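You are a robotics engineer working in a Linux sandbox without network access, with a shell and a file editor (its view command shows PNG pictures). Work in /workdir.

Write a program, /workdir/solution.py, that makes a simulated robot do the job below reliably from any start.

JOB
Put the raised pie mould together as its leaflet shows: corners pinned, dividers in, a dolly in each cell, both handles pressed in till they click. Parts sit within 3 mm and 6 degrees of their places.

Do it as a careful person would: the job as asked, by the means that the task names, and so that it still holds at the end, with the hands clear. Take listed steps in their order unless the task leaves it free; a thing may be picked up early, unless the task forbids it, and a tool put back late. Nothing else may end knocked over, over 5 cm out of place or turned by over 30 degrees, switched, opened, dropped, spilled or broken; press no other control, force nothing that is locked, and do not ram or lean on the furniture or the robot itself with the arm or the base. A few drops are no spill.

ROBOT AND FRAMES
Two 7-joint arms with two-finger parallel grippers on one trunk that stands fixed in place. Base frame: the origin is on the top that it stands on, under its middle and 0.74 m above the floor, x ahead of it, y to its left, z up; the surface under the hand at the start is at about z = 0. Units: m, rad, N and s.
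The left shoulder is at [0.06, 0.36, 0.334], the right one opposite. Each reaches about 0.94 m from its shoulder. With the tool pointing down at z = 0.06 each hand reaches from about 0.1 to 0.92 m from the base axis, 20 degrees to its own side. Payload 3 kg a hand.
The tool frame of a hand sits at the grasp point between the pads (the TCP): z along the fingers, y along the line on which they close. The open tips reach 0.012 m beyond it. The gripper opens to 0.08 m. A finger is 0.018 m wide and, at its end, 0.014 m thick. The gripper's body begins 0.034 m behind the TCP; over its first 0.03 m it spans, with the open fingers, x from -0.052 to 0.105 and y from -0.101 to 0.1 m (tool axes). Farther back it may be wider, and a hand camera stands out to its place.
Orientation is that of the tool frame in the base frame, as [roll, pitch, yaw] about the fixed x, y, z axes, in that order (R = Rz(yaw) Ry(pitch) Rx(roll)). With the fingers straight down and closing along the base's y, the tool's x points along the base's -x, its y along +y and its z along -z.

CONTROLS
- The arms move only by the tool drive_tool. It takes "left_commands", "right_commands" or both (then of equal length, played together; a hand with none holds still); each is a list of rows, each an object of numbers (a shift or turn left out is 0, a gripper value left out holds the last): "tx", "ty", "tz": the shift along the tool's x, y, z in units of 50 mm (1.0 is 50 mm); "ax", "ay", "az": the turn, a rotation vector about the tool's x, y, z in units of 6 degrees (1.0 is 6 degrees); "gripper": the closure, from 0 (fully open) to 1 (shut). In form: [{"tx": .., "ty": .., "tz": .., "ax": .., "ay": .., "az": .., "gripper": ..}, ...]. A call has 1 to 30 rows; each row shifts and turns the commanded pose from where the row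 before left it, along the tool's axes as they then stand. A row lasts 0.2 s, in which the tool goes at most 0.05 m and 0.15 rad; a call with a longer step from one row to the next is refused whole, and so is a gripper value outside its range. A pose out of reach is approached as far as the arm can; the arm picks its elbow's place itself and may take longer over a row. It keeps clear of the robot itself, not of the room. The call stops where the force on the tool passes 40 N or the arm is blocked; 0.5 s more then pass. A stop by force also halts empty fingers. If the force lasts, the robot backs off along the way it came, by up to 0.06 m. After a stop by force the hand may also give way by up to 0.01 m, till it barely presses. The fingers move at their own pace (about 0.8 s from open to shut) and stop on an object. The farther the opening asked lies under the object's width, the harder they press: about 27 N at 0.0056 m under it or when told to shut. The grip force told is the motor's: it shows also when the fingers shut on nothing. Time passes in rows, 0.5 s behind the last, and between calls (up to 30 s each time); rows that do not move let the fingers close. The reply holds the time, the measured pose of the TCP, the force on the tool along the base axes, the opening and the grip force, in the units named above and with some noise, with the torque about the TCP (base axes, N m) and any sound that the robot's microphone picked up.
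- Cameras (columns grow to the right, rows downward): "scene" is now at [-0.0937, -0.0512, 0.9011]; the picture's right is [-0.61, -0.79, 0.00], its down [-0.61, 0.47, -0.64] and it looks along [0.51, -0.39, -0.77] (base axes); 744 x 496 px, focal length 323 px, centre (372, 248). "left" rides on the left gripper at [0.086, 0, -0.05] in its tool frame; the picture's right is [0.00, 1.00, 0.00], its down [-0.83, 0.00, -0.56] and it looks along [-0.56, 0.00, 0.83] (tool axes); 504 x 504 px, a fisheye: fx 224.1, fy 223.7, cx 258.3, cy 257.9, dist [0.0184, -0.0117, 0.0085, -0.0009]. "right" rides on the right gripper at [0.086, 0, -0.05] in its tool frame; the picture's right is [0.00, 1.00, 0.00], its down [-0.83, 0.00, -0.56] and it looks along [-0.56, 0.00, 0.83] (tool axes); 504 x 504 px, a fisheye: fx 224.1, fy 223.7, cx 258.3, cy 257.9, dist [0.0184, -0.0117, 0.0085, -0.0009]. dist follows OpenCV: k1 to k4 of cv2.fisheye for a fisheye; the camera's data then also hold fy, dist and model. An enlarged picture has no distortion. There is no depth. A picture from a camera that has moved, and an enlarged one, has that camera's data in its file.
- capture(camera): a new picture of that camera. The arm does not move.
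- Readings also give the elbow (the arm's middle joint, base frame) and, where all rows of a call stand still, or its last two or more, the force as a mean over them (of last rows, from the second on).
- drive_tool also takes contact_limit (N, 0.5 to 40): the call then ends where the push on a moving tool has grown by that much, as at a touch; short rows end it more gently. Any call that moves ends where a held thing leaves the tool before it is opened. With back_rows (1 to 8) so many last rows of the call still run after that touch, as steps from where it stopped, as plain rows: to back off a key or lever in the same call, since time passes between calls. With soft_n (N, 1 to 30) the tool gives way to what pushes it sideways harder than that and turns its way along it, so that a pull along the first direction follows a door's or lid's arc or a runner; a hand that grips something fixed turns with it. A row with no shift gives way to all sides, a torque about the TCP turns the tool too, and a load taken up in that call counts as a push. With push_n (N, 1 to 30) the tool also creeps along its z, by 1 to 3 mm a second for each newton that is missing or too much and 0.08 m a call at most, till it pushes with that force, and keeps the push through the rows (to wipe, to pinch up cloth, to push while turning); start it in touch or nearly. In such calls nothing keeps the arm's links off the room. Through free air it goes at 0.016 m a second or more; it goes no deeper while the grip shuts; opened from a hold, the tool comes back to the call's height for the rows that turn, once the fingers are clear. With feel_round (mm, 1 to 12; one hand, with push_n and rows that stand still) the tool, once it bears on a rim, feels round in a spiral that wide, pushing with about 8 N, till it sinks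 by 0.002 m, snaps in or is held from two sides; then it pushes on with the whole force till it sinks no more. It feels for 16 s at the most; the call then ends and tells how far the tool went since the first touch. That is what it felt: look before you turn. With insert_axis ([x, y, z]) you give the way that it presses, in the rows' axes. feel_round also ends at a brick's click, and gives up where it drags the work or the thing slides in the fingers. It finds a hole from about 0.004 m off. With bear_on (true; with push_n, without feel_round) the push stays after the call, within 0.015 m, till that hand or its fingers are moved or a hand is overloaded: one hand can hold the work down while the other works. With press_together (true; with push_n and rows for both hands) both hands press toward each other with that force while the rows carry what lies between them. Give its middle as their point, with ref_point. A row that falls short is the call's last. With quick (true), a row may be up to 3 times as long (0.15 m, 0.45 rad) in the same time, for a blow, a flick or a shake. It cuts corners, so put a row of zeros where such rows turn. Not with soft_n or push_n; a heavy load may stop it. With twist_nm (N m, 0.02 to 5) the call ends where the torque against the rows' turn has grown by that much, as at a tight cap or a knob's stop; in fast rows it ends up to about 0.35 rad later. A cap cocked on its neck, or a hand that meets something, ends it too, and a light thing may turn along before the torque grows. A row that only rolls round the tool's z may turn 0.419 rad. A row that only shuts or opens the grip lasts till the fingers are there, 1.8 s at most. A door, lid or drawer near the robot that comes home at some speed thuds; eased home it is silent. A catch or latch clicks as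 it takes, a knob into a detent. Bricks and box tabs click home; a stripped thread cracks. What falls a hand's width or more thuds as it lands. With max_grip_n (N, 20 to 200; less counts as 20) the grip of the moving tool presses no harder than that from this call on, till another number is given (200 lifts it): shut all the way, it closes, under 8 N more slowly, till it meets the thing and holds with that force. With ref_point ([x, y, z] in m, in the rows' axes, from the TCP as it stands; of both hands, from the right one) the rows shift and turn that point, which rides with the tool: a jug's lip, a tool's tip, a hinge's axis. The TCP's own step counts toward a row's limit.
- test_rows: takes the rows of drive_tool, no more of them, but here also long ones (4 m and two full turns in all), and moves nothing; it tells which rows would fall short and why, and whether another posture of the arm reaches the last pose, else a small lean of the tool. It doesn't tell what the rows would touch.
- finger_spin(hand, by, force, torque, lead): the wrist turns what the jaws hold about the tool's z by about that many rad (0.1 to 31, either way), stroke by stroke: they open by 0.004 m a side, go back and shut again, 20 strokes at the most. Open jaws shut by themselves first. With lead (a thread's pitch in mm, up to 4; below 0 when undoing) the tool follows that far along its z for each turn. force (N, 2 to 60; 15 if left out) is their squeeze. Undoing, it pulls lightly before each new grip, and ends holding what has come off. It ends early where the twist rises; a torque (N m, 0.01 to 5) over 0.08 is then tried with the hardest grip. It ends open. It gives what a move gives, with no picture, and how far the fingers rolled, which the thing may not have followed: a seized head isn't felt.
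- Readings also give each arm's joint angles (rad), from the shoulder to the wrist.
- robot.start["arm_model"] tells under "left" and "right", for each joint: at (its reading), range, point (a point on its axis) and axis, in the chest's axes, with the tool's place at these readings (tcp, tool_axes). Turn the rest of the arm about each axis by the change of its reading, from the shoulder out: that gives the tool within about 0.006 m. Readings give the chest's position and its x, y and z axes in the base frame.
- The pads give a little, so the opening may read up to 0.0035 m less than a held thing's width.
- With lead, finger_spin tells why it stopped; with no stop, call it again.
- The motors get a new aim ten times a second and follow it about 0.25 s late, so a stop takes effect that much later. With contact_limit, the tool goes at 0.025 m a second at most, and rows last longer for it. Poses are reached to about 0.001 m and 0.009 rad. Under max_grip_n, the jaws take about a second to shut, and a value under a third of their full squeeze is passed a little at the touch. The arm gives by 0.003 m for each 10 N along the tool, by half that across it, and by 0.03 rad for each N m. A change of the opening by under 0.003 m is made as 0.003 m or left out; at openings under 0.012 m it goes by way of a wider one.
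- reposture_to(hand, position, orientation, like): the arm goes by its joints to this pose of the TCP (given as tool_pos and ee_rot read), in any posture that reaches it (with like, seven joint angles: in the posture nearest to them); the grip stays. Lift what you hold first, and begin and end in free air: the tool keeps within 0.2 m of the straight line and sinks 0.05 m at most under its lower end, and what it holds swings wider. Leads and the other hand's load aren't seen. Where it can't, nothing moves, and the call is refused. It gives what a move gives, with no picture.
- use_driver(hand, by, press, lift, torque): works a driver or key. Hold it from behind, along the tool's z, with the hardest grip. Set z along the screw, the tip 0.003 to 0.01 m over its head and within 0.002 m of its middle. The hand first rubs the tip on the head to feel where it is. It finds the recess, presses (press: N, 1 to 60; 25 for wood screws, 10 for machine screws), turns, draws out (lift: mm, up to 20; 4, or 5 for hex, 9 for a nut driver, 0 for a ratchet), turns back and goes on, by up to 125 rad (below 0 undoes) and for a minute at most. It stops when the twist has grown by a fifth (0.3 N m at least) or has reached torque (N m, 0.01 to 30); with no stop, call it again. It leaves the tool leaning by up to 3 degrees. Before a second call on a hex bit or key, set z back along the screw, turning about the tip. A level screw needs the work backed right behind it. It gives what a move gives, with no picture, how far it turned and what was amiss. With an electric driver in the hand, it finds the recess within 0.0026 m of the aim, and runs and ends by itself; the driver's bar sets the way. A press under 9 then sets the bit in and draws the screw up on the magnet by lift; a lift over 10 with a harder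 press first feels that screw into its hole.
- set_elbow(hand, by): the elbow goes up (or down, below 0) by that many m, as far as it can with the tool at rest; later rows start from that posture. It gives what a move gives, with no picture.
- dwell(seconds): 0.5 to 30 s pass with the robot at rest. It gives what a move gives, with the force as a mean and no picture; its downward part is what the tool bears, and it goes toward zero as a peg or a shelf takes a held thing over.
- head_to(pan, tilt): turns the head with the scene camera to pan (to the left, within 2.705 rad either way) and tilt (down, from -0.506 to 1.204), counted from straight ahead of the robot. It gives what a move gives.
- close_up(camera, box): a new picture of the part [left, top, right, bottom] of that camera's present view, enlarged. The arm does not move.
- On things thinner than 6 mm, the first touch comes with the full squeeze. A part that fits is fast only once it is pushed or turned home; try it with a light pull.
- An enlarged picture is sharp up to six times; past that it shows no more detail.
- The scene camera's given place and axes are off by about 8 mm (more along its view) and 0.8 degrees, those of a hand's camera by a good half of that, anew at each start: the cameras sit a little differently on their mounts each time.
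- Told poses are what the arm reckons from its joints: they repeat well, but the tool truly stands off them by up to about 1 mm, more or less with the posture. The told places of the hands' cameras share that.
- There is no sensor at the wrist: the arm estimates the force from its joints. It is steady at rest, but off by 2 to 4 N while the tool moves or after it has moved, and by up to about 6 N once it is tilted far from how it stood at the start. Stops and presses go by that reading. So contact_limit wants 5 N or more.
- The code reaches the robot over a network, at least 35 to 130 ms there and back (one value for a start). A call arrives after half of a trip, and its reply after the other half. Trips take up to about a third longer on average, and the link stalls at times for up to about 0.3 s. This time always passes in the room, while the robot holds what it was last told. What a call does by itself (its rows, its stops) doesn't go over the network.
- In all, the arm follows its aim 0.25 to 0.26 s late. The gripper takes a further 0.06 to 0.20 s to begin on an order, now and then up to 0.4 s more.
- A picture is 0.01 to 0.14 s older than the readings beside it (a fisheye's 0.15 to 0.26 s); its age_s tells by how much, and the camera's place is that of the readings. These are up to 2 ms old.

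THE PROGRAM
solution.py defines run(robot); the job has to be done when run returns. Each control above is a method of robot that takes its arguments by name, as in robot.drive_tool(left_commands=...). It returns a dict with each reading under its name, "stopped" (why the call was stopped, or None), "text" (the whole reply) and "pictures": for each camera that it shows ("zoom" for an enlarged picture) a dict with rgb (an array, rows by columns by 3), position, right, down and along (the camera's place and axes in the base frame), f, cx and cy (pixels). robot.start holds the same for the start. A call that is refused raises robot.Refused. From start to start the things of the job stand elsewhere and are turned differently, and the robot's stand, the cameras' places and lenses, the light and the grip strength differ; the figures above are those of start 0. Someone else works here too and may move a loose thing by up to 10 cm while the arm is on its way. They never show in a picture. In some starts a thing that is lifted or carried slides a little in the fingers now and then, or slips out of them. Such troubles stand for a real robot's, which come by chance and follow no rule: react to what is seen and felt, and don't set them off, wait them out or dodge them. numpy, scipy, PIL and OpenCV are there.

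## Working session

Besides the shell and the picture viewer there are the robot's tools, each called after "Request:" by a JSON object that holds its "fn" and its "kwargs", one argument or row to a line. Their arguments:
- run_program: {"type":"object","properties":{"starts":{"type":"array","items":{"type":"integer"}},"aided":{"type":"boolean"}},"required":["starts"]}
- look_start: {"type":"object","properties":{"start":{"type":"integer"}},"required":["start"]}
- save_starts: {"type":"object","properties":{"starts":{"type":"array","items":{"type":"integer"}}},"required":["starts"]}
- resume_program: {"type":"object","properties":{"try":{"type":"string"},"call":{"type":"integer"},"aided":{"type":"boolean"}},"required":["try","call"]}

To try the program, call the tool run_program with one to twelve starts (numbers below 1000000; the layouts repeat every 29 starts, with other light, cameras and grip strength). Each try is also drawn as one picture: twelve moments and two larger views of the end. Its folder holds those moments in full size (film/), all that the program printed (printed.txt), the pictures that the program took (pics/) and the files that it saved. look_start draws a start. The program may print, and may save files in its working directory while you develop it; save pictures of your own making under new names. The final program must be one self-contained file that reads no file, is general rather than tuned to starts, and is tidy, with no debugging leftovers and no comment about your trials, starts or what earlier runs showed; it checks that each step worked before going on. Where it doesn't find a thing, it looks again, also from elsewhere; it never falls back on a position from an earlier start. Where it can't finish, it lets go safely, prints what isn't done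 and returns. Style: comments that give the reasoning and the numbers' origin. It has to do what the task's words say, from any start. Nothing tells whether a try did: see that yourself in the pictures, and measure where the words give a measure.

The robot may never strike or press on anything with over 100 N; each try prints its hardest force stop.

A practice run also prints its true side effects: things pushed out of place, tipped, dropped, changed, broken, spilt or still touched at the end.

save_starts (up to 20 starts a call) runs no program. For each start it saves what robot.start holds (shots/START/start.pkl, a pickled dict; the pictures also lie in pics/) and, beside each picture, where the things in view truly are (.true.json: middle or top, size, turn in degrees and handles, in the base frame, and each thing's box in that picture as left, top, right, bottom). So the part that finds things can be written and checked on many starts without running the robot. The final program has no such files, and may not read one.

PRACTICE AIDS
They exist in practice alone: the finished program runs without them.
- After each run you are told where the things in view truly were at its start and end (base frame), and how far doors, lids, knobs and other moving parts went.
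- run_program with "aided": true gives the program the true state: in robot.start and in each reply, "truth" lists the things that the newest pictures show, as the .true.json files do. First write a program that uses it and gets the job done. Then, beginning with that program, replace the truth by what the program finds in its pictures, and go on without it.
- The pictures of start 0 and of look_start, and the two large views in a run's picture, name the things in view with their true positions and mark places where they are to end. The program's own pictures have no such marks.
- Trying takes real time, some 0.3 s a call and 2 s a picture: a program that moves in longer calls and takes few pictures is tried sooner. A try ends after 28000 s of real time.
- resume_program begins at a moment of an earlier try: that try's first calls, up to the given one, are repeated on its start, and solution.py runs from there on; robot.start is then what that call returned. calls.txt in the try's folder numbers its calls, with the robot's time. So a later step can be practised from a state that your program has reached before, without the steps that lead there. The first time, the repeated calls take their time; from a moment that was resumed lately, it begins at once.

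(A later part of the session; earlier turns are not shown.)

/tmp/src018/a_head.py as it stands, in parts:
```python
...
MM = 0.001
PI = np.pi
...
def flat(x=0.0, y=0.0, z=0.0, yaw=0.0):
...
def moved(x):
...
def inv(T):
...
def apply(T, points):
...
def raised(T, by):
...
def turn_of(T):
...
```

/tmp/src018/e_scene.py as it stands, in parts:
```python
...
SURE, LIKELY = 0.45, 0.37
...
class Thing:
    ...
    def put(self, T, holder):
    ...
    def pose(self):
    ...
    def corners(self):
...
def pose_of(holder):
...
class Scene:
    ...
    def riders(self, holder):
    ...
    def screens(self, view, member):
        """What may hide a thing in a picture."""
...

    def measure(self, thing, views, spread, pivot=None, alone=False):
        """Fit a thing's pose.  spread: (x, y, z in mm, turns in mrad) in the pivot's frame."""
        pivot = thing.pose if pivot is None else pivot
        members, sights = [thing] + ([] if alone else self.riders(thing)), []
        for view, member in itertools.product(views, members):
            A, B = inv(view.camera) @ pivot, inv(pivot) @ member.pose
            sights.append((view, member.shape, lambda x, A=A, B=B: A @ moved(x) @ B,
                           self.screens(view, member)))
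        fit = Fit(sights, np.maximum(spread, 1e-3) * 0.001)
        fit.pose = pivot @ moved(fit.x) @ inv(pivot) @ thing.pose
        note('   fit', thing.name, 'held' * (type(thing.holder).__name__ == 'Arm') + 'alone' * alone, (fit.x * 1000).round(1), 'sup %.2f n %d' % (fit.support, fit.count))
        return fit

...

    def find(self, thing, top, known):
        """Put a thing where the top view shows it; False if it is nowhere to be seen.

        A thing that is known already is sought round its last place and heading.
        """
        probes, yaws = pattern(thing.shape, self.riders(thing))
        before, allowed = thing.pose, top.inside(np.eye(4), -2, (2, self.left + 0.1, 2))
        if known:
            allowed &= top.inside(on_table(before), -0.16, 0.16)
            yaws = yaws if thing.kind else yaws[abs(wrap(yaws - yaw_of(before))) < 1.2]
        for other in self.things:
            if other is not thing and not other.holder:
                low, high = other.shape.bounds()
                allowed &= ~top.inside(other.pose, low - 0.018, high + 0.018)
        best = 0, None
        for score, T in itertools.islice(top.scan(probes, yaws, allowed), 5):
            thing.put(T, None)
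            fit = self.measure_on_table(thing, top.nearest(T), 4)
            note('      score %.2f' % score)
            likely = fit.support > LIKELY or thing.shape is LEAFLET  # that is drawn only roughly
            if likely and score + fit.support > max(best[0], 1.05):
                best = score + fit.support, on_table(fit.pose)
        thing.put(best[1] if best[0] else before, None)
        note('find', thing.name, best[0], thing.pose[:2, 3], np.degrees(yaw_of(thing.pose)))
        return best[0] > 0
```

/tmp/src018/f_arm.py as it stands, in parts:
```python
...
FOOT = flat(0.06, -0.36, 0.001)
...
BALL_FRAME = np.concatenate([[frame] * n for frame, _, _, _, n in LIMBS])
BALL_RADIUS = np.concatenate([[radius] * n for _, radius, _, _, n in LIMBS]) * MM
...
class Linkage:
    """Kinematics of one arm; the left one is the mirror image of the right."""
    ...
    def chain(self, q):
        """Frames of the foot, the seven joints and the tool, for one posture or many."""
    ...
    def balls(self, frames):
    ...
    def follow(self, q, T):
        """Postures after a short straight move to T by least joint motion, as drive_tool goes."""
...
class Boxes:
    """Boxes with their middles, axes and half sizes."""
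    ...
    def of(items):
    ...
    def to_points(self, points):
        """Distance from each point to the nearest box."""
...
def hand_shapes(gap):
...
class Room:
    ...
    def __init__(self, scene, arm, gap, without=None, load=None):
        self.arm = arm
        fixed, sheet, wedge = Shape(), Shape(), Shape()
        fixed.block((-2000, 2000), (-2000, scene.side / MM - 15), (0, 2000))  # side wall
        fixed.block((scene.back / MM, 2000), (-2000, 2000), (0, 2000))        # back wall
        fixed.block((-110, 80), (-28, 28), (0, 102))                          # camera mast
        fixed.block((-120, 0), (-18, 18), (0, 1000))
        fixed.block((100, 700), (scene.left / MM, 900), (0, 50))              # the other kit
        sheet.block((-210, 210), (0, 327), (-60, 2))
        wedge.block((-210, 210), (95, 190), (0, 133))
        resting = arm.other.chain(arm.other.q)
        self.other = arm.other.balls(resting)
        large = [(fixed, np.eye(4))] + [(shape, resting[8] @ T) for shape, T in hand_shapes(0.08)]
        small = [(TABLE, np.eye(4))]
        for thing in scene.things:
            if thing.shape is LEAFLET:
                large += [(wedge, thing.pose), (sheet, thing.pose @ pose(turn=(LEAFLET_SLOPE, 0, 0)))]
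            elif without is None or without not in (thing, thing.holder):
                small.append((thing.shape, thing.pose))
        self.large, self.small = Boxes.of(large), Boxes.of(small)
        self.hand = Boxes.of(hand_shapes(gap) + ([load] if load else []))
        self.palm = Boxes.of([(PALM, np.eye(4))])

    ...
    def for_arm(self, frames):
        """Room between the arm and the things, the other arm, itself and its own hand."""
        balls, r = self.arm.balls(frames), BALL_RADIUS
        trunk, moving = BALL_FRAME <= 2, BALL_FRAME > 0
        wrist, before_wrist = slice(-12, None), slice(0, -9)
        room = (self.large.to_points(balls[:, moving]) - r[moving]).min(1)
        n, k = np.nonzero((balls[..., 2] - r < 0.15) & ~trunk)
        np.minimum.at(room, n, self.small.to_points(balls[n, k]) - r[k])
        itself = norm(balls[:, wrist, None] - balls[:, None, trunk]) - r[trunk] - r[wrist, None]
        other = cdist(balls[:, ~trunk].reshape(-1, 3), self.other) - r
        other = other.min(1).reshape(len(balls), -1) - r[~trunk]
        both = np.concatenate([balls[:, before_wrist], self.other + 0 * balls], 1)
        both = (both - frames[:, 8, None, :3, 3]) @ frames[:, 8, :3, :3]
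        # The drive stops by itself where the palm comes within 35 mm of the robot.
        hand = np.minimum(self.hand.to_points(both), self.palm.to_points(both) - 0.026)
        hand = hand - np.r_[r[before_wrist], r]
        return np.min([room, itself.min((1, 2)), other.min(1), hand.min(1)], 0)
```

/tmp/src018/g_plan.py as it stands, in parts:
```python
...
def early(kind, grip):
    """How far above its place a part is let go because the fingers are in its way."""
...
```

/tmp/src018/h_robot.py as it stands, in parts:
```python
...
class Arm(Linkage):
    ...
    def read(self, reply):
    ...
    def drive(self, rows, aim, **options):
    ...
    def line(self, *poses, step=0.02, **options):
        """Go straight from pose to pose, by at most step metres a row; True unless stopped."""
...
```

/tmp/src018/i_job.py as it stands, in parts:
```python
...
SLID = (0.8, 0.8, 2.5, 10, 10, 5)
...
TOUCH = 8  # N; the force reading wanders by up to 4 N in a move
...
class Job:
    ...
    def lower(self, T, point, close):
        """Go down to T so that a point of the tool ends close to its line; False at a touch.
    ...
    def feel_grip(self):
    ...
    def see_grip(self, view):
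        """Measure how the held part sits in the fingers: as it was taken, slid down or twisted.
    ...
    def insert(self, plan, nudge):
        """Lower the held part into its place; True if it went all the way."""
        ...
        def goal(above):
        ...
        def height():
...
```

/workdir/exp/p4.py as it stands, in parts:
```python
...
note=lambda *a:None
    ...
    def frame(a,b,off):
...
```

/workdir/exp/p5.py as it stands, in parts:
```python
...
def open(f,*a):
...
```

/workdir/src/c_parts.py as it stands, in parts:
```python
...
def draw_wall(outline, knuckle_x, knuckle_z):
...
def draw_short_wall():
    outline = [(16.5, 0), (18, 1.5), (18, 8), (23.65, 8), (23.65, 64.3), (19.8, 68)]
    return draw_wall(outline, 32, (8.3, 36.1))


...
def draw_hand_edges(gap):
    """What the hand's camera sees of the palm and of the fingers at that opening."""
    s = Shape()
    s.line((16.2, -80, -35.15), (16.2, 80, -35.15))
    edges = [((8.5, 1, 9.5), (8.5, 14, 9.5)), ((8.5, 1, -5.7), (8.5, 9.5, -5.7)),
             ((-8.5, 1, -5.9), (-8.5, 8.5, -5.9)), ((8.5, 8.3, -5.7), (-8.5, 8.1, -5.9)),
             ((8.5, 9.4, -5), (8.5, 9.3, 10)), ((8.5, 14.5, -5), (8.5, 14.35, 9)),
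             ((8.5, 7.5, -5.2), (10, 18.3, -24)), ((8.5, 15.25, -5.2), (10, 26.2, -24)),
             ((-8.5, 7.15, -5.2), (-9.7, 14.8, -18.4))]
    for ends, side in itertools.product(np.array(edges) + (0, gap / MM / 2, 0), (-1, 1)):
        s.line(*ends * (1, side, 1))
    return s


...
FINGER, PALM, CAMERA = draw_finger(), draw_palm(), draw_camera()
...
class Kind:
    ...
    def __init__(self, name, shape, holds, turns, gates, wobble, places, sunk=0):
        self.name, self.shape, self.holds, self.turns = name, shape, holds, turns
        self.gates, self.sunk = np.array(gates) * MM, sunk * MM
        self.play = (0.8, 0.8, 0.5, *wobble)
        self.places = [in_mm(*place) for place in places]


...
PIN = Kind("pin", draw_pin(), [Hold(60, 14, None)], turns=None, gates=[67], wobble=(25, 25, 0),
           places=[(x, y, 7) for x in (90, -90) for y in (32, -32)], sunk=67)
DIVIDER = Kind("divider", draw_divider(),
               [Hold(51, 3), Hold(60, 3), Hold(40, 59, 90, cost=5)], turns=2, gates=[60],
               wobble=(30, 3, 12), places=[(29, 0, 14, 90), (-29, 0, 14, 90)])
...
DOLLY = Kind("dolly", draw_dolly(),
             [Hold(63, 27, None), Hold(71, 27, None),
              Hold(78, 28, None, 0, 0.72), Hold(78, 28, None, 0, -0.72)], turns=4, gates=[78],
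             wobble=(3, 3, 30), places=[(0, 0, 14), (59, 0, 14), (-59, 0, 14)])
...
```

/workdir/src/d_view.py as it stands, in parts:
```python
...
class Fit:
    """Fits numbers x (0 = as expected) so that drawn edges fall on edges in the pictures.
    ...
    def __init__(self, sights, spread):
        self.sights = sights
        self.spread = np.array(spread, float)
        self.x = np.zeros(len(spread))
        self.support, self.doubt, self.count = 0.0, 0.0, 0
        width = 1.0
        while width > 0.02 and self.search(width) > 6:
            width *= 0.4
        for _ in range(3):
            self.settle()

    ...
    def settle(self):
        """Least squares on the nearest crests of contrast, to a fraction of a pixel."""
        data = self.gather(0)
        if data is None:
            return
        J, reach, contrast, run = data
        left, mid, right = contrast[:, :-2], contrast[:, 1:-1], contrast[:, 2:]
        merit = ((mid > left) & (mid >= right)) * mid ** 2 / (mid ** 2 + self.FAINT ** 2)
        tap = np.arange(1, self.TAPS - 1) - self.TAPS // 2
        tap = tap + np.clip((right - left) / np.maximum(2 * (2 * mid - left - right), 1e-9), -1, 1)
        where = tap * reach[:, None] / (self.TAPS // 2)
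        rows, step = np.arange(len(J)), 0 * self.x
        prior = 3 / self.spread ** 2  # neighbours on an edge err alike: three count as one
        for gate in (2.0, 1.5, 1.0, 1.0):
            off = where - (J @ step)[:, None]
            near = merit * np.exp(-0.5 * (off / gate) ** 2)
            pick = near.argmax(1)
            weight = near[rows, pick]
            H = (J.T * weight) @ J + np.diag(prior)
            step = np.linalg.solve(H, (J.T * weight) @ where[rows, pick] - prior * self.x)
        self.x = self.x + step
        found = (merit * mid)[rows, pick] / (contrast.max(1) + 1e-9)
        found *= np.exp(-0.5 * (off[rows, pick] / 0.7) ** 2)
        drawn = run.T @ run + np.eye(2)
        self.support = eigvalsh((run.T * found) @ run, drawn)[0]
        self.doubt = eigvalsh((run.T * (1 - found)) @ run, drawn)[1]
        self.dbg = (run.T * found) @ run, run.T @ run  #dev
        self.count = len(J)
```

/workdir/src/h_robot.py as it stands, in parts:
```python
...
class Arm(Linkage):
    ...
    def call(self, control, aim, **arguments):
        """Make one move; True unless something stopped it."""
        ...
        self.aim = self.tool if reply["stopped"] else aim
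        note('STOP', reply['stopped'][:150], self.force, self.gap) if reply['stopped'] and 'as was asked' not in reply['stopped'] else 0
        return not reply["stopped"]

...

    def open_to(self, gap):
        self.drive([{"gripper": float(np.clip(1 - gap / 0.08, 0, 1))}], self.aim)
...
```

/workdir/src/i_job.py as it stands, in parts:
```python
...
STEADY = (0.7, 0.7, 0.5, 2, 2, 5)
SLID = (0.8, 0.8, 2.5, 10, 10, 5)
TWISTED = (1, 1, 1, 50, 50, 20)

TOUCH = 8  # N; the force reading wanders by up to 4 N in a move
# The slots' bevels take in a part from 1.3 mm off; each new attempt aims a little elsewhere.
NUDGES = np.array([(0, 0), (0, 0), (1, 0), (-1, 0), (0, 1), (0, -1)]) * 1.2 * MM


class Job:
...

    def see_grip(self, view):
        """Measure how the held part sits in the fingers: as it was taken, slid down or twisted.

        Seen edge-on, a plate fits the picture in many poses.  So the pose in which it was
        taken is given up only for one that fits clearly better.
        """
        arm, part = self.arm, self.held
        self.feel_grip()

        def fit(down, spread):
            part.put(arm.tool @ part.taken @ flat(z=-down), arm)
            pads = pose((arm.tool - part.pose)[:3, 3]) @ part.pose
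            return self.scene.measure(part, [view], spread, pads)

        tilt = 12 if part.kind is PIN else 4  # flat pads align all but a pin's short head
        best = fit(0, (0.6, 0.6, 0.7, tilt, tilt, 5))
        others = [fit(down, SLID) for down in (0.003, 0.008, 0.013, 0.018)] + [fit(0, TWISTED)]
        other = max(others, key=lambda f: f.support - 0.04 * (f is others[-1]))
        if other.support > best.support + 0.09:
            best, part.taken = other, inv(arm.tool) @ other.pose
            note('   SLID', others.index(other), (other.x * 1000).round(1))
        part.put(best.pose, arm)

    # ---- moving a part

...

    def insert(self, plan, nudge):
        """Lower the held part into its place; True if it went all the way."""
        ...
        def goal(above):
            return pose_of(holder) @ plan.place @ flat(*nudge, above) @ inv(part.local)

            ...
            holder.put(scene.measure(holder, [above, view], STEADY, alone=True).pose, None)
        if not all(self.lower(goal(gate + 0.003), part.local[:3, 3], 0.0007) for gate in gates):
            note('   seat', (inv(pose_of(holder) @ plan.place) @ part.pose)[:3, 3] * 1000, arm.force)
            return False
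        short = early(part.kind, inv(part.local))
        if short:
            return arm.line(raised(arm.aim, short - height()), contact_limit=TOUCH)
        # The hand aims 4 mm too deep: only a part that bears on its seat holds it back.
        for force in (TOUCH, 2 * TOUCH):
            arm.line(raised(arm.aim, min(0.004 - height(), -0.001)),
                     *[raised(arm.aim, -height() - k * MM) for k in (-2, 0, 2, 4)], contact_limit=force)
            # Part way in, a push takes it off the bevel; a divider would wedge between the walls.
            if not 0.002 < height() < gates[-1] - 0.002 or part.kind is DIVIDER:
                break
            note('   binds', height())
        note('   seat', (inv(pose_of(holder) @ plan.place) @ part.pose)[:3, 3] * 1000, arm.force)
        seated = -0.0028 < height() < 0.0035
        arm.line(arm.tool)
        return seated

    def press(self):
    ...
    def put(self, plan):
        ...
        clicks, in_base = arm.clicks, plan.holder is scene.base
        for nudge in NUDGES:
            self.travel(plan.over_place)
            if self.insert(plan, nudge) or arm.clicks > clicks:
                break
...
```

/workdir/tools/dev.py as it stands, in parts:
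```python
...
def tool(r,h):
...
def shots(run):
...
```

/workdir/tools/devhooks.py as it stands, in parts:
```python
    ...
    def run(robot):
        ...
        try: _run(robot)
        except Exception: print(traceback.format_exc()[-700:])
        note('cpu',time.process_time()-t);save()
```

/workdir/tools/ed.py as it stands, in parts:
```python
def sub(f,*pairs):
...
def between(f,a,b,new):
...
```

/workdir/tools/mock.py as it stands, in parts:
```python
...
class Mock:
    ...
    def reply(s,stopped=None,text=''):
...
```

View /workdir/view/a.png

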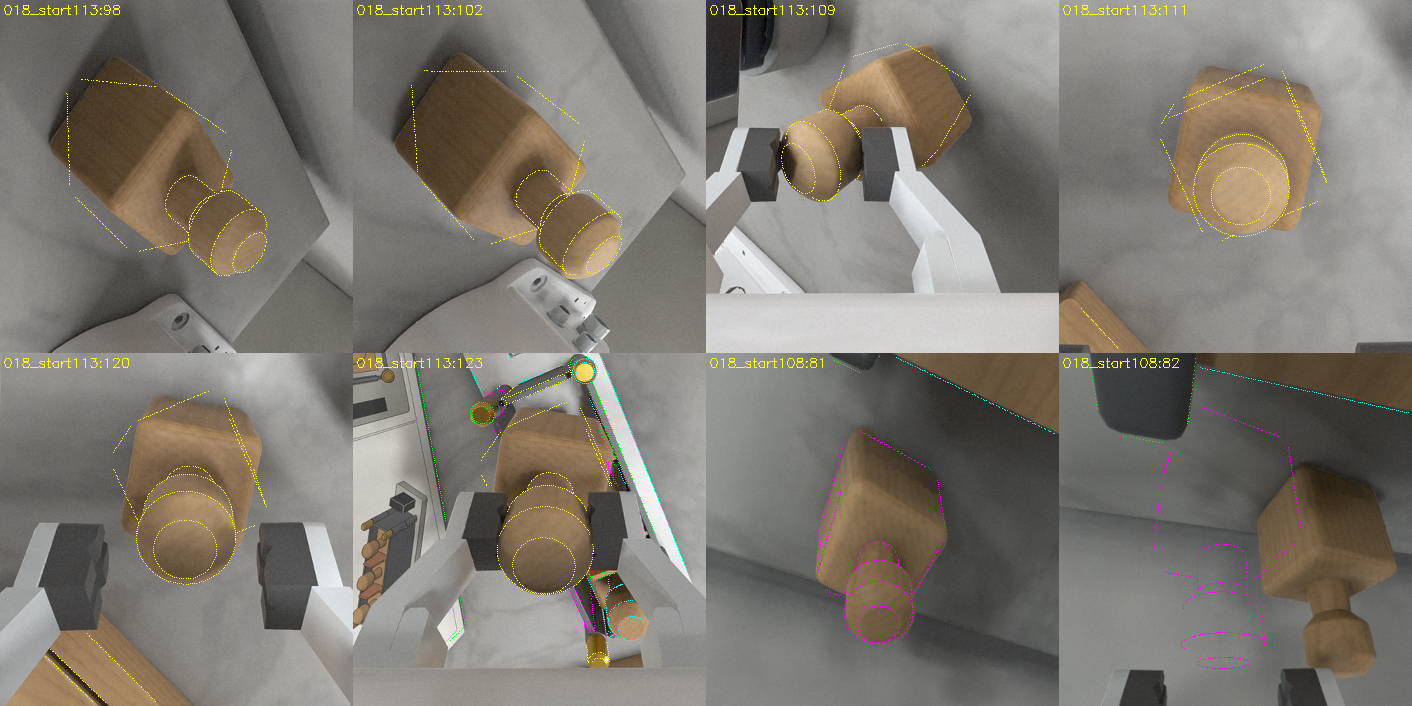

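```bash
cd /workdir && grep "left the tool\|slipped\|HEARD.*thud" runs/*_start*/log.txt | sed 's/  */ /g; s/.log.txt//; s/the commanded.*one//' | cut -c1-130; tail -22 runs/*018_start106/log.txt | sed 's/  */ /g' | cut -c1-110; cat > /tmp/q.py <<'EOF'
exec(open('/workdir/tools/dev.py').read())
for run,i in (('018_start96',94),('018_start96',95),('018_start108',102)):
    s=shots(run)[i];t=[t for t in s['things'] if t[2]=='right'][0];print(run,(inv(t[1])@s['tool'])[:3,3],s['tool'][:3,3],s['q'],[x[1][:2,3] for x in s['things'] if x[0]=='base'])
EOF
python3 /tmp/q.py; grep "^\[[0-9]*\] tow" runs/*018_start{96,108}/log.txt
```

```text
runs/015_start34:[72] HEARD heard: thud 419.3
runs/015_start34:[72] STOP stopped in row 5 (right hand): the held thing left the tool;  [ 0.5 0.3 -0.4] 0.0
runs/016_start50:[87] STOP stopped in row 5 (right hand): the held thing left the tool;  [-1.5 0.6 -1. ] 0.0
runs/016_start50:[87] TROUBLE the handle has slipped out of the fingers
runs/018_start106:[177] HEARD heard: thud 981.6
runs/018_start106:[177] STOP stopped (right hand): the held thing left the tool;  [ 1. -0.3 3.9] 0.0
runs/018_start96:[96] STOP stopped (right hand): the held thing left the tool;  [-0.7 0.8 -0.7] 0.0
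[173] fit handle held [ 1.8 -1.2 4. 4.3 -9.2 2.6] sup 0.31 n 188
[173] fit handle held [ 1.1 -0.2 1.8 1.1 -5. 0.9] sup 0.35 n 184
[173] fit handle held [ 0.2 -0.6 2.6 -4.9 -1.5 -0.1] sup 0.31 n 183
[173] fit handle held [ 1.2 -1.7 0.3 -17.5 -27.6 1.7] sup 0.36 n 185
[173] fit base alone [-0.8 0. -0.4 0.1 -0.3 1.4] sup 0.70 n 381
[173] miss [-0.2 -0.2 0.4] lag [-0.1 -0.4] [-1. -1. -1.] [-1.6 0.4 -1.1]
[173] seat [ 0.204 -1.48 -3.507] [-1.5 0.6 0.1]
[173] TROUBLE the handle does not go into its place
[173] route 0
[174] route 0
[175] route 0
[176] route 0
[177] fit leaflet [ 1.4 0.4 0.2 -0.3 0.1 4.7] sup 0.31 n 219
[177] fit leaflet [ 0.5 4.6 0.1 -0.3 -0. -3. ] sup 0.33 n 135
[177] fit base [-1.3 -0.6 0.1 -0.3 -0.1 -0.6] sup 0.60 n 1443
[177] fit rack [-0. -0.2 -0.4 0.4 0.1 0.6] sup 0.73 n 571
[177] fit block [-0.1 -0.3 -0.1 -0. 0.1 -0. ] sup 0.76 n 272
[177] MOVE handle block [-0.041 -0.047] cost 2.4 lean 0.61 [-0.3 -0.2 -0.2 2.2 -0.2 1.4 -0.4] [-2.2 0.5 0.9 2.
[177] route 49
[177] HEARD heard: thud 981.6
[177] STOP stopped (right hand): the held thing left the tool; the commanded pose is now the measured one [ 1.
[177] cpu 171.884714041
018_start96 [0.    0.    0.034] [ 0.253 -0.447  0.073] [ 0.063 -0.028 -0.215  2.983  2.379  0.016 -2.433] [array([ 0.374, -0.423])]
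018_start96 [0.    0.    0.034] [ 0.253 -0.447  0.073] [ 0.063 -0.028 -0.215  2.983  2.379  0.016 -2.433] [array([ 0.374, -0.423])]
018_start108 [-0.    -0.004  0.033] [ 0.26  -0.389  0.078] [-0.529  0.035  0.099  2.902 -2.634 -0.131  1.927] [array([ 0.376, -0.34 ])]
runs/018_start96/log.txt:[12] tow 38.06760312907667 [-0.09  0.  ] -9.058840180562375e-17
runs/018_start96/log.txt:[27] tow 7.896313826798562 [-0.015  0.015] 0.14999999999999986
runs/018_start108/log.txt:[13] tow 9.164860865525968 [-0.09  0.  ] 8.035980969057743e-17
runs/018_start108/log.txt:[31] tow 1.7771406562737155 None None
runs/018_start108/log.txt:[99] tow 3.394732574425486 None None
```

```bash
cd /workdir && cat > /tmp/q.py <<'EOF'
exec(open('/workdir/tools/dev.py').read())
L=Linkage('right')
for run,i in (('018_start96',95),('018_start108',102),('018_start108',108),('018_start108',114),('018_start108',120)):
    S=shots(run);s=S[i];t=[t for t in s['things'] if t[2]=='right'][0]
    print(run,i,'z part',t[1][2,3],'cam dir',s['tool'][:3,0],s['tool'][:3,3]-FOOT[:3,3])
    for dz in (0,t[1][2,3]-0.023,t[1][2,3]-0.006):
        q=s['q'][None]
        for k in (.25,.5,.75,1): q=L.follow(q,raised(s['tool'],-dz*k))
        F=L.chain(q);B=L.balls(F)[0];loc=apply(inv(F[0,8]),B)
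        dc=Boxes.of([(CAMERA,np.eye(4))]).to_points(loc)-BALL_RADIUS;dp=Boxes.of([(PALM,np.eye(4))]).to_points(loc)-BALL_RADIUS
        W=cdist(B[-12:],B[BALL_FRAME<=2])-BALL_RADIUS[-12:,None]-BALL_RADIUS[BALL_FRAME<=2]
        print('  ',q[0].round(2),'cam %.0f b%d palm %.0f b%d wrist %.0f'%(dc[:-9].min()*1e3,dc[:-9].argmin(),dp[:-9].min()*1e3,dp[:-9].argmin(),W.min()*1e3),np.unravel_index(W.argmin(),W.shape))
EOF
python3 /tmp/q.py | sed 's/np.int64//g'; cat exp/k4.py | head -30; ls exp
```

```text
018_start96 95 z part 0.03965733859746632 cam dir [-0.976  0.098 -0.196] [ 0.193 -0.087  0.072]
   [ 0.06 -0.03 -0.22  2.98  2.38  0.02 -2.43] cam 28 b5 palm 77 b9 wrist 37 ((8), (11))
   [ 0.04  0.06 -0.24  2.94  2.52  0.07 -2.62] cam 26 b3 palm 78 b8 wrist 40 ((8), (11))
   [ 0.03  0.15 -0.26  2.91  2.6   0.13 -2.72] cam 22 b3 palm 78 b7 wrist 44 ((8), (10))
018_start108 102 z part 0.04447425603842507 cam dir [-0.954 -0.279 -0.112] [ 0.2   -0.029  0.077]
   [-0.54  0.03  0.1   2.9  -2.63 -0.13  1.92] cam 31 b5 palm 75 b8 wrist 62 ((8), (15))
   [-0.89  0.14  0.41  2.9  -2.58 -0.03  1.81] cam 28 b3 palm 74 b8 wrist 40 ((8), (16))
   [-0.95  0.22  0.45  2.89 -2.58  0.04  1.78] cam 23 b3 palm 74 b7 wrist 43 ((8), (16))
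018_start108 108 z part 0.0408455351311625 cam dir [-0.949 -0.294 -0.11 ] [ 0.199 -0.026  0.073]
   [-0.66  0.03  0.13  2.97 -2.34 -0.1   1.52] cam 30 b5 palm 72 b16 wrist 50 ((8), (16))
   [-0.8   0.13  0.36  2.9  -2.62 -0.04  1.88] cam 28 b3 palm 74 b8 wrist 45 ((8), (16))
   [-0.61  0.21  0.28  2.85 -2.86  0.01  2.22] cam 22 b3 palm 74 b7 wrist 65 ((8), (16))
018_start108 114 z part 0.04666228825214221 cam dir [-0.965 -0.232 -0.124] [ 0.199 -0.038  0.079]
   [-0.62 -0.    0.04  2.97 -2.37 -0.11  1.57] cam 31 b5 palm 73 b16 wrist 56 ((8), (16))
   [-0.84  0.13  0.4   2.88 -2.73 -0.03  2.04] cam 28 b3 palm 74 b8 wrist 44 ((8), (16))
   [ 2.23 -0.45 -2.09  3.28 -5.3  -0.56  5.22] cam -11 b5 palm 36 b3 wrist -38 ((6), (10))
018_start108 120 z part 0.040955209529331266 cam dir [-0.956 -0.272 -0.107] [ 0.2   -0.029  0.073]
   [-0.45  0.03 -0.1   2.96 -2.33 -0.11  1.51] cam 30 b5 palm 76 b8 wrist 50 ((2), (12))
   [-1.06  0.14  0.51  2.94 -2.4  -0.01  1.56] cam 28 b3 palm 76 b8 wrist 29 ((8), (16))
   [-1.42  0.27  0.77  2.96 -2.27  0.13  1.32] cam 23 b3 palm 76 b7 wrist 18 ((8), (16))
exec(open('/workdir/exp/k1.py').read().split('rows=[]')[0])
D=[]
for f in glob.glob('/workdir/runs/*/probe.pkl'):
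  for q,aim,P,txt in pickle.load(open(f,'rb')):
    m=re.search(r'\(row (\d+): (.*?); short by ([\d.]+)',txt)
    if not m or 'meet' not in m[2]: print(m and m[2][:30],end='|');continue
    k=int(m[1])-1
    if k<2: continue
    T=flat(float(m[3]))@P[k];Q=q[None];c=inv(aim)@P[0]
    for X in [aim@pose(c[:3,3]*t,turn_of(c)*t) for t in np.linspace(0,1,8)]+P[:k]+[T]: Q=A.follow(Q,X)
    D.append((T,Q[0]));print('\n',m[2][15:],np.round(cl(Q[0])).astype(int),Q[0].round(1),end='')
b1.py
c1.py
c2.py
c3.py
c4.py
c5.py
d1.py
d2.py
d3.py
d4.py
d5.py
e1.py
e2.py
e3.py
e4.py
e5.py
e6.py
e7.py
e8.py
f1.py
h1.py
h2.py
h3.py
h4.py
h5.py
h6.py
h7.py
h8.py
h9.py
k1.py
k2.py
k3.py
k4.py
kin.py
l1.py
lib.py
m1.py
m2.py
m3.py
m4.py
m5.py
m6.py
m7.py
m8.py
m9.py
mount.pkl
mounts2.pkl
p0.py
p1.py
p2.py
p3.py
p4.py
p5.py
p6.py
p7.py
pnp.pkl
rooms.pkl
s0.py
s1.py
s2.py
s3.py
x5.py
```

```bash
cd /workdir && cat > /tmp/e.py <<'EOF'
exec(open('/workdir/tools/ed.py').read())
sub('c_parts.py','''(18, 8), (23.65, 8), (23.65, 64.3), (19.8, 68)]
    return draw_wall(outline, 32, (8.3, 36.1))''','''(18, 8), (24.8, 8), (23.75, 64.7), (20.95, 68)]
    return draw_wall(outline, 32, (8, 36.2))''',
'self.play = (0.8, 0.8, 0.5, *wobble)','self.play = (1.3, 1.3, 0.7, *wobble)',
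's.line((16.2, -80, -35.15), (16.2, 80, -35.15))','s.line((16.2, -80, -35.15), (16.2, 80, -35.15))')
sub('d_view.py','''        self.dbg = (run.T * found) @ run, run.T @ run  #dev
''','')
between('e_scene.py','    def measure(self','    def find(self','''    def measure(self, thing, views, spread, pivot=None, alone=False, starts=None):
        """Fit a thing's pose.  spread: (x, y, z in mm, turns in mrad) in the pivot's frame.

        The search is random and may catch a wrong edge, so the best of some starts counts.
        """
        pivot = thing.pose if pivot is None else pivot
        members, fits = [thing] + ([] if alone else self.riders(thing)), []
        for start in starts or [np.eye(4)] * 2:
            sights = []
            for view, member in itertools.product(views, members):
                A, B = inv(view.camera) @ pivot @ start, inv(pivot) @ member.pose
                sights.append((view, member.shape, lambda x, A=A, B=B: A @ moved(x) @ B,
                               self.screens(view, member)))
            fits.append(Fit(sights, np.maximum(spread, 1e-3) * 0.001))
            fits[-1].pose = pivot @ start @ moved(fits[-1].x) @ inv(pivot) @ thing.pose
        fit = max(fits, key=lambda fit: fit.support - fit.doubt)
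        note('   fit', thing.name, 'held' * (type(thing.holder).__name__ == 'Arm') + 'alone' * alone, (np.r_[(inv(pivot) @ fit.pose @ inv(thing.pose) @ pivot)[:3, 3], turn_of(inv(pivot) @ fit.pose @ inv(thing.pose) @ pivot)] * 1000).round(1), 'sup %.2f %.2f n %d' % (fit.support, 1 - fit.doubt, fit.count))
        return fit

    def measure_on_table(self, thing, views, far=3, alone=False):
        """Fit a thing that may have slid on the table by some mm."""
        swing = 0.7 * far / abs(thing.shape.corners()[:, :2]).max()  # as far at its ends
        # Most of a dolly's edges are round and fit at any heading: try its body at several.
        headings = np.arange(-2, 3) * PI / 10 if thing.kind is DOLLY else (0, 0)
        return self.measure(thing, views, (far, far, 0.7, 2, 2, swing),
                            flat(*thing.corners().mean(0)[:2]), alone,
                            [flat(yaw=yaw) for yaw in headings])

''')
sub('f_arm.py','self.palm = Boxes.of([(PALM, np.eye(4))])','self.body = Boxes.of(hand_shapes(gap)[2:])',
'''        # The drive stops by itself where the palm comes within 35 mm of the robot.
        hand = np.minimum(self.hand.to_points(both), self.palm.to_points(both) - 0.026)''',
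'''        # The drive stops by itself where palm or camera come within 35 mm of the robot.
        hand = np.minimum(self.hand.to_points(both), self.body.to_points(both) - 0.024)''')
sub('h_robot.py','''    def open_to(self, gap):''','''    def feel_in(self, force):
        """Press straight down and feel round by 3 mm for an opening."""
        self.drive([{"tz": 0.0}] * 2, None, push_n=force, feel_round=3,
                   insert_axis=(-self.tool[2, :3]).tolist())
        self.aim = self.tool

    def open_to(self, gap):''',
'''        note('STOP',''','''        note('FEEL', re.sub('(left|right)_.*|chest.*|head.*', '', reply['text']).replace('\\n', ' '), self.force) if 'push_n' in arguments else 0
        note('STOP',''')
between('i_job.py','    def see_grip','    # ---- moving a part','''    def see_grip(self, view):
        """Measure how the held part sits in the fingers: as before, slid or twisted.

        Seen edge-on or half hidden, a part fits the picture in many poses.  So the old pose
        is given up only where its edges are missing and another pose fits clearly better.
        """
        arm, part = self.arm, self.held
        self.feel_grip()
        part.put(arm.tool @ part.taken, arm)
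        pads = flat(*arm.tool[:3, 3], np.arctan2(-arm.tool[0, 1], arm.tool[1, 1]))
        fit = functools.partial(self.scene.measure, part, [view], pivot=pads)
        roll = 14 if part.kind is PIN else 5  # flat pads align all but a pin's short head
        best = fit((1.5, 0.6, 1.2, roll, 10, 6), starts=[np.eye(4)] * 4)
        slides = [flat(z=z * MM) for z in (13, 7, -6, -10, -13, -16, -20, -26)]
        others = fit((1.5, 0.6, 2.2, roll, 12, 6), starts=slides), fit(TWISTED, starts=[np.eye(4)] * 3)
        other = max(others, key=lambda f: f.support)
        if other.support > max(1.13 - best.doubt, SURE):
            best, part.taken = other, inv(arm.tool) @ other.pose
            note('   SLID', others.index(other))
        part.put(best.pose, arm)

''')
sub('i_job.py','''SLID = (0.8, 0.8, 2.5, 10, 10, 5)
TWISTED = (1, 1, 1, 50, 50, 20)''','''TWISTED = (1.5, 1, 2, 30, 70, 20)''',
'''        if not all(self.lower(goal(gate + 0.003), part.local[:3, 3], 0.0007) for gate in gates):
            note('   seat', (inv(pose_of(holder) @ plan.place) @ part.pose)[:3, 3] * 1000, arm.force)
            return False
        short = early(part.kind, inv(part.local))
        if short:
            return arm.line(raised(arm.aim, short - height()), contact_limit=TOUCH)
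        # The hand aims 4 mm too deep: only a part that bears on its seat holds it back.
        for force in (TOUCH, 2 * TOUCH):
            arm.line(raised(arm.aim, min(0.004 - height(), -0.001)),
                     *[raised(arm.aim, -height() - k * MM) for k in (-2, 0, 2, 4)], contact_limit=force)
            # Part way in, a push takes it off the bevel; a divider would wedge between the walls.
            if not 0.002 < height() < gates[-1] - 0.002 or part.kind is DIVIDER:
                break
            note('   binds', height())
        note('   seat', (inv(pose_of(holder) @ plan.place) @ part.pose)[:3, 3] * 1000, arm.force)
        seated = -0.0028 < height() < 0.0035
        arm.line(arm.tool)
        return seated
''','''        short = early(part.kind, inv(part.local))
        if all(self.lower(goal(gate + 0.003), part.local[:3, 3], 0.0007) for gate in gates):
            # The hand aims too deep, so that it is the seat that stops it, and slowly at the end.
            levels = [short] if short else np.array([4, 2, 0, -2, -4, -7]) * MM
            arm.line(*[raised(arm.aim, level - height()) for level in levels], contact_limit=TOUCH)
        if holder and height() > short + 0.0025:
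            note('   binds', (inv(pose_of(holder) @ plan.place) @ part.pose)[:3, 3] * 1000, arm.force)
            arm.feel_in(12)
        note('   seat', (inv(pose_of(holder) @ plan.place) @ part.pose)[:3, 3] * 1000, arm.force)
        seated = -0.0045 < height() - short < 0.0035
        arm.line(arm.tool)
        note('   eased', (inv(pose_of(holder) @ plan.place) @ part.pose)[:3, 3] * 1000, arm.force)
        return seated
''','''# The slots' bevels take in a part from 1.3 mm off; each new attempt aims a little elsewhere.
NUDGES = np.array([(0, 0), (0, 0), (1, 0), (-1, 0), (0, 1), (0, -1)]) * 1.2 * MM
''','','def insert(self, plan, nudge):','def insert(self, plan):','flat(*nudge, above)','flat(z=above)','for nudge in NUDGES:','for _ in range(3):','self.insert(plan, nudge)','self.insert(plan)')
EOF
python3 /tmp/e.py; cat tools/build.py; cat tools/st.py; sed -i 's/print(traceback.format_exc()\[-700:\])/print(traceback.format_exc()[-150:]);note(traceback.format_exc())/' tools/devhooks.py; cat exp/p4.py
```

```text
"""build.py dev|final [extra.py]: concatenates src/*.py into solution.py"""
import sys,glob,re
mode=sys.argv[1]
s=''.join(open(f).read().strip('\n')+'\n\n\n' for f in sorted(glob.glob('/workdir/src/*.py'))).rstrip('\n')+'\n'
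if mode=='final':
    s='\n'.join(l for l in s.split('\n') if not re.match(r'\s*(note|keep)\(',l) and not l.endswith('#dev'))
else:
    s+='\n\n'+open('/workdir/tools/devhooks.py').read()
    for f in sys.argv[2:]: s+='\n\n'+open(f).read()
compile(s,'solution.py','exec')
open('/workdir/solution.py','w').write(s)
# st.py runglob: insertion attempts per part
import re,glob,sys,numpy as np
for f in sorted(glob.glob('/workdir/runs/%s*/log.txt'%sys.argv[1])):
    out=[]
    for blk in open(f).read().split(' MOVE ')[1:]:
        h=[float(x.split()[2]) for x in re.findall(r'seat \[(.*?)\]',blk)]
        out.append({'sh':'S','lo':'L','pi':'P','di':'V','do':'D','ha':'H'}[blk[:2]]+('' if ' base ' in blk[:20] else '*')+','.join('%d'%round(v) for v in h if v>1.5 or len(h)>1)+'b'*blk.count('binds')+'p'*blk.count('patted')+'!'*blk.count('TROUBLE'))
    print(f.split('/')[-2][4:],' '.join(out))
exec(open('/workdir/tools/dev.py').read())
note=lambda *a:None
NAMES={'short mould wall':SHORT,'long mould wall':LONG,'corner pin':PIN,'copper divider':DIVIDER,'pie dolly':DOLLY,'mould handle':HANDLE}
def true_scene(s):
    sc=Scene();L,sc.side=pickle.load(open('/workdir/exp/rooms.pkl','rb'))[s];sc.back=.72
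    tr=truth(s);of=lambda k:[tpose(t) for t in tr if NAMES.get(t['name']) is k]
    sc.base=Thing('base',BASE,tpose(next(t for t in tr if t['name']=='mould base')))
    def frame(a,b,off):
        a,b=(np.mean([T[:2,3] for T in of(k)],0) for k in (a,b));d=unit(a-b);return flat(*(a-off*d),0,np.arctan2(d[1],d[0])-PI/2)
    sc.rack=Thing('rack',RACK,frame(LONG,SHORT,.06));sc.block=Thing('block',BLOCK,frame(PIN,HANDLE,.0205))
    sc.things=[Thing('leaflet',LEAFLET,L),Thing('leaflet',LEAFLET,flat(.525,.587,0,-PI/2)),sc.base,sc.rack,sc.block]
    for h,kit in((sc.rack,IN_RACK),(sc.block,IN_BLOCK)): sc.things+=[Thing(k.name,k.shape,h.pose@T,h,k) for k,T in kit]
    sc.things+=[Thing('dolly',DOLLY.shape,T,None,DOLLY) for T in of(DOLLY)]
    sc.left=apply(sc.rack.pose,RACK.corners())[:,1].max()+.02
    return sc
R=Linkage('right');R.q=np.array([0,-.3,0,2.4,0,1.4,0]);R.other=Linkage('left');R.other.q=REST
if __name__=='__main__':
  for s in map(int,sys.argv[1:]):
    sc=true_scene(s);o='';t=time.time()
    for k in ORDER:
        o+=' |'
        while sc.loose(k):
            pl=sc.open_places(k);plan=plan_next(sc,R,k)
            if plan: o+=' %s%.0f'%('R'*(plan.holder is not sc.base),plan.cost);part=plan.part;part.put(pose_of(plan.holder)@plan.place,plan.holder);R.q=plan.over_place
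            else: o+=' X';sc.loose(k)[0].put(sc.base.pose@pl[0],sc.base);continue
            if k in(SHORT,LONG,HANDLE) and len(pl)==2:
                p=plan_tow(sc,R,part)
                if p: d=inv(sc.base.pose)@p.place;sc.base.put(p.place,None);o+=f' T{(d[:2,3]*1000).round()}{yaw_of(d):.2f}({p.cost:.0f})'
    print('%2d'%s,o,'%.0fs'%(time.time()-t),flush=True)
```

```bash
cd /workdir && python3 tools/build.py dev && export OMP_NUM_THREADS=1 && (nohup python3 exp/p4.py $(seq 0 28) > /tmp/p4.txt 2>&1 &) ; sleep 1; echo ok
```

```text
ok
```

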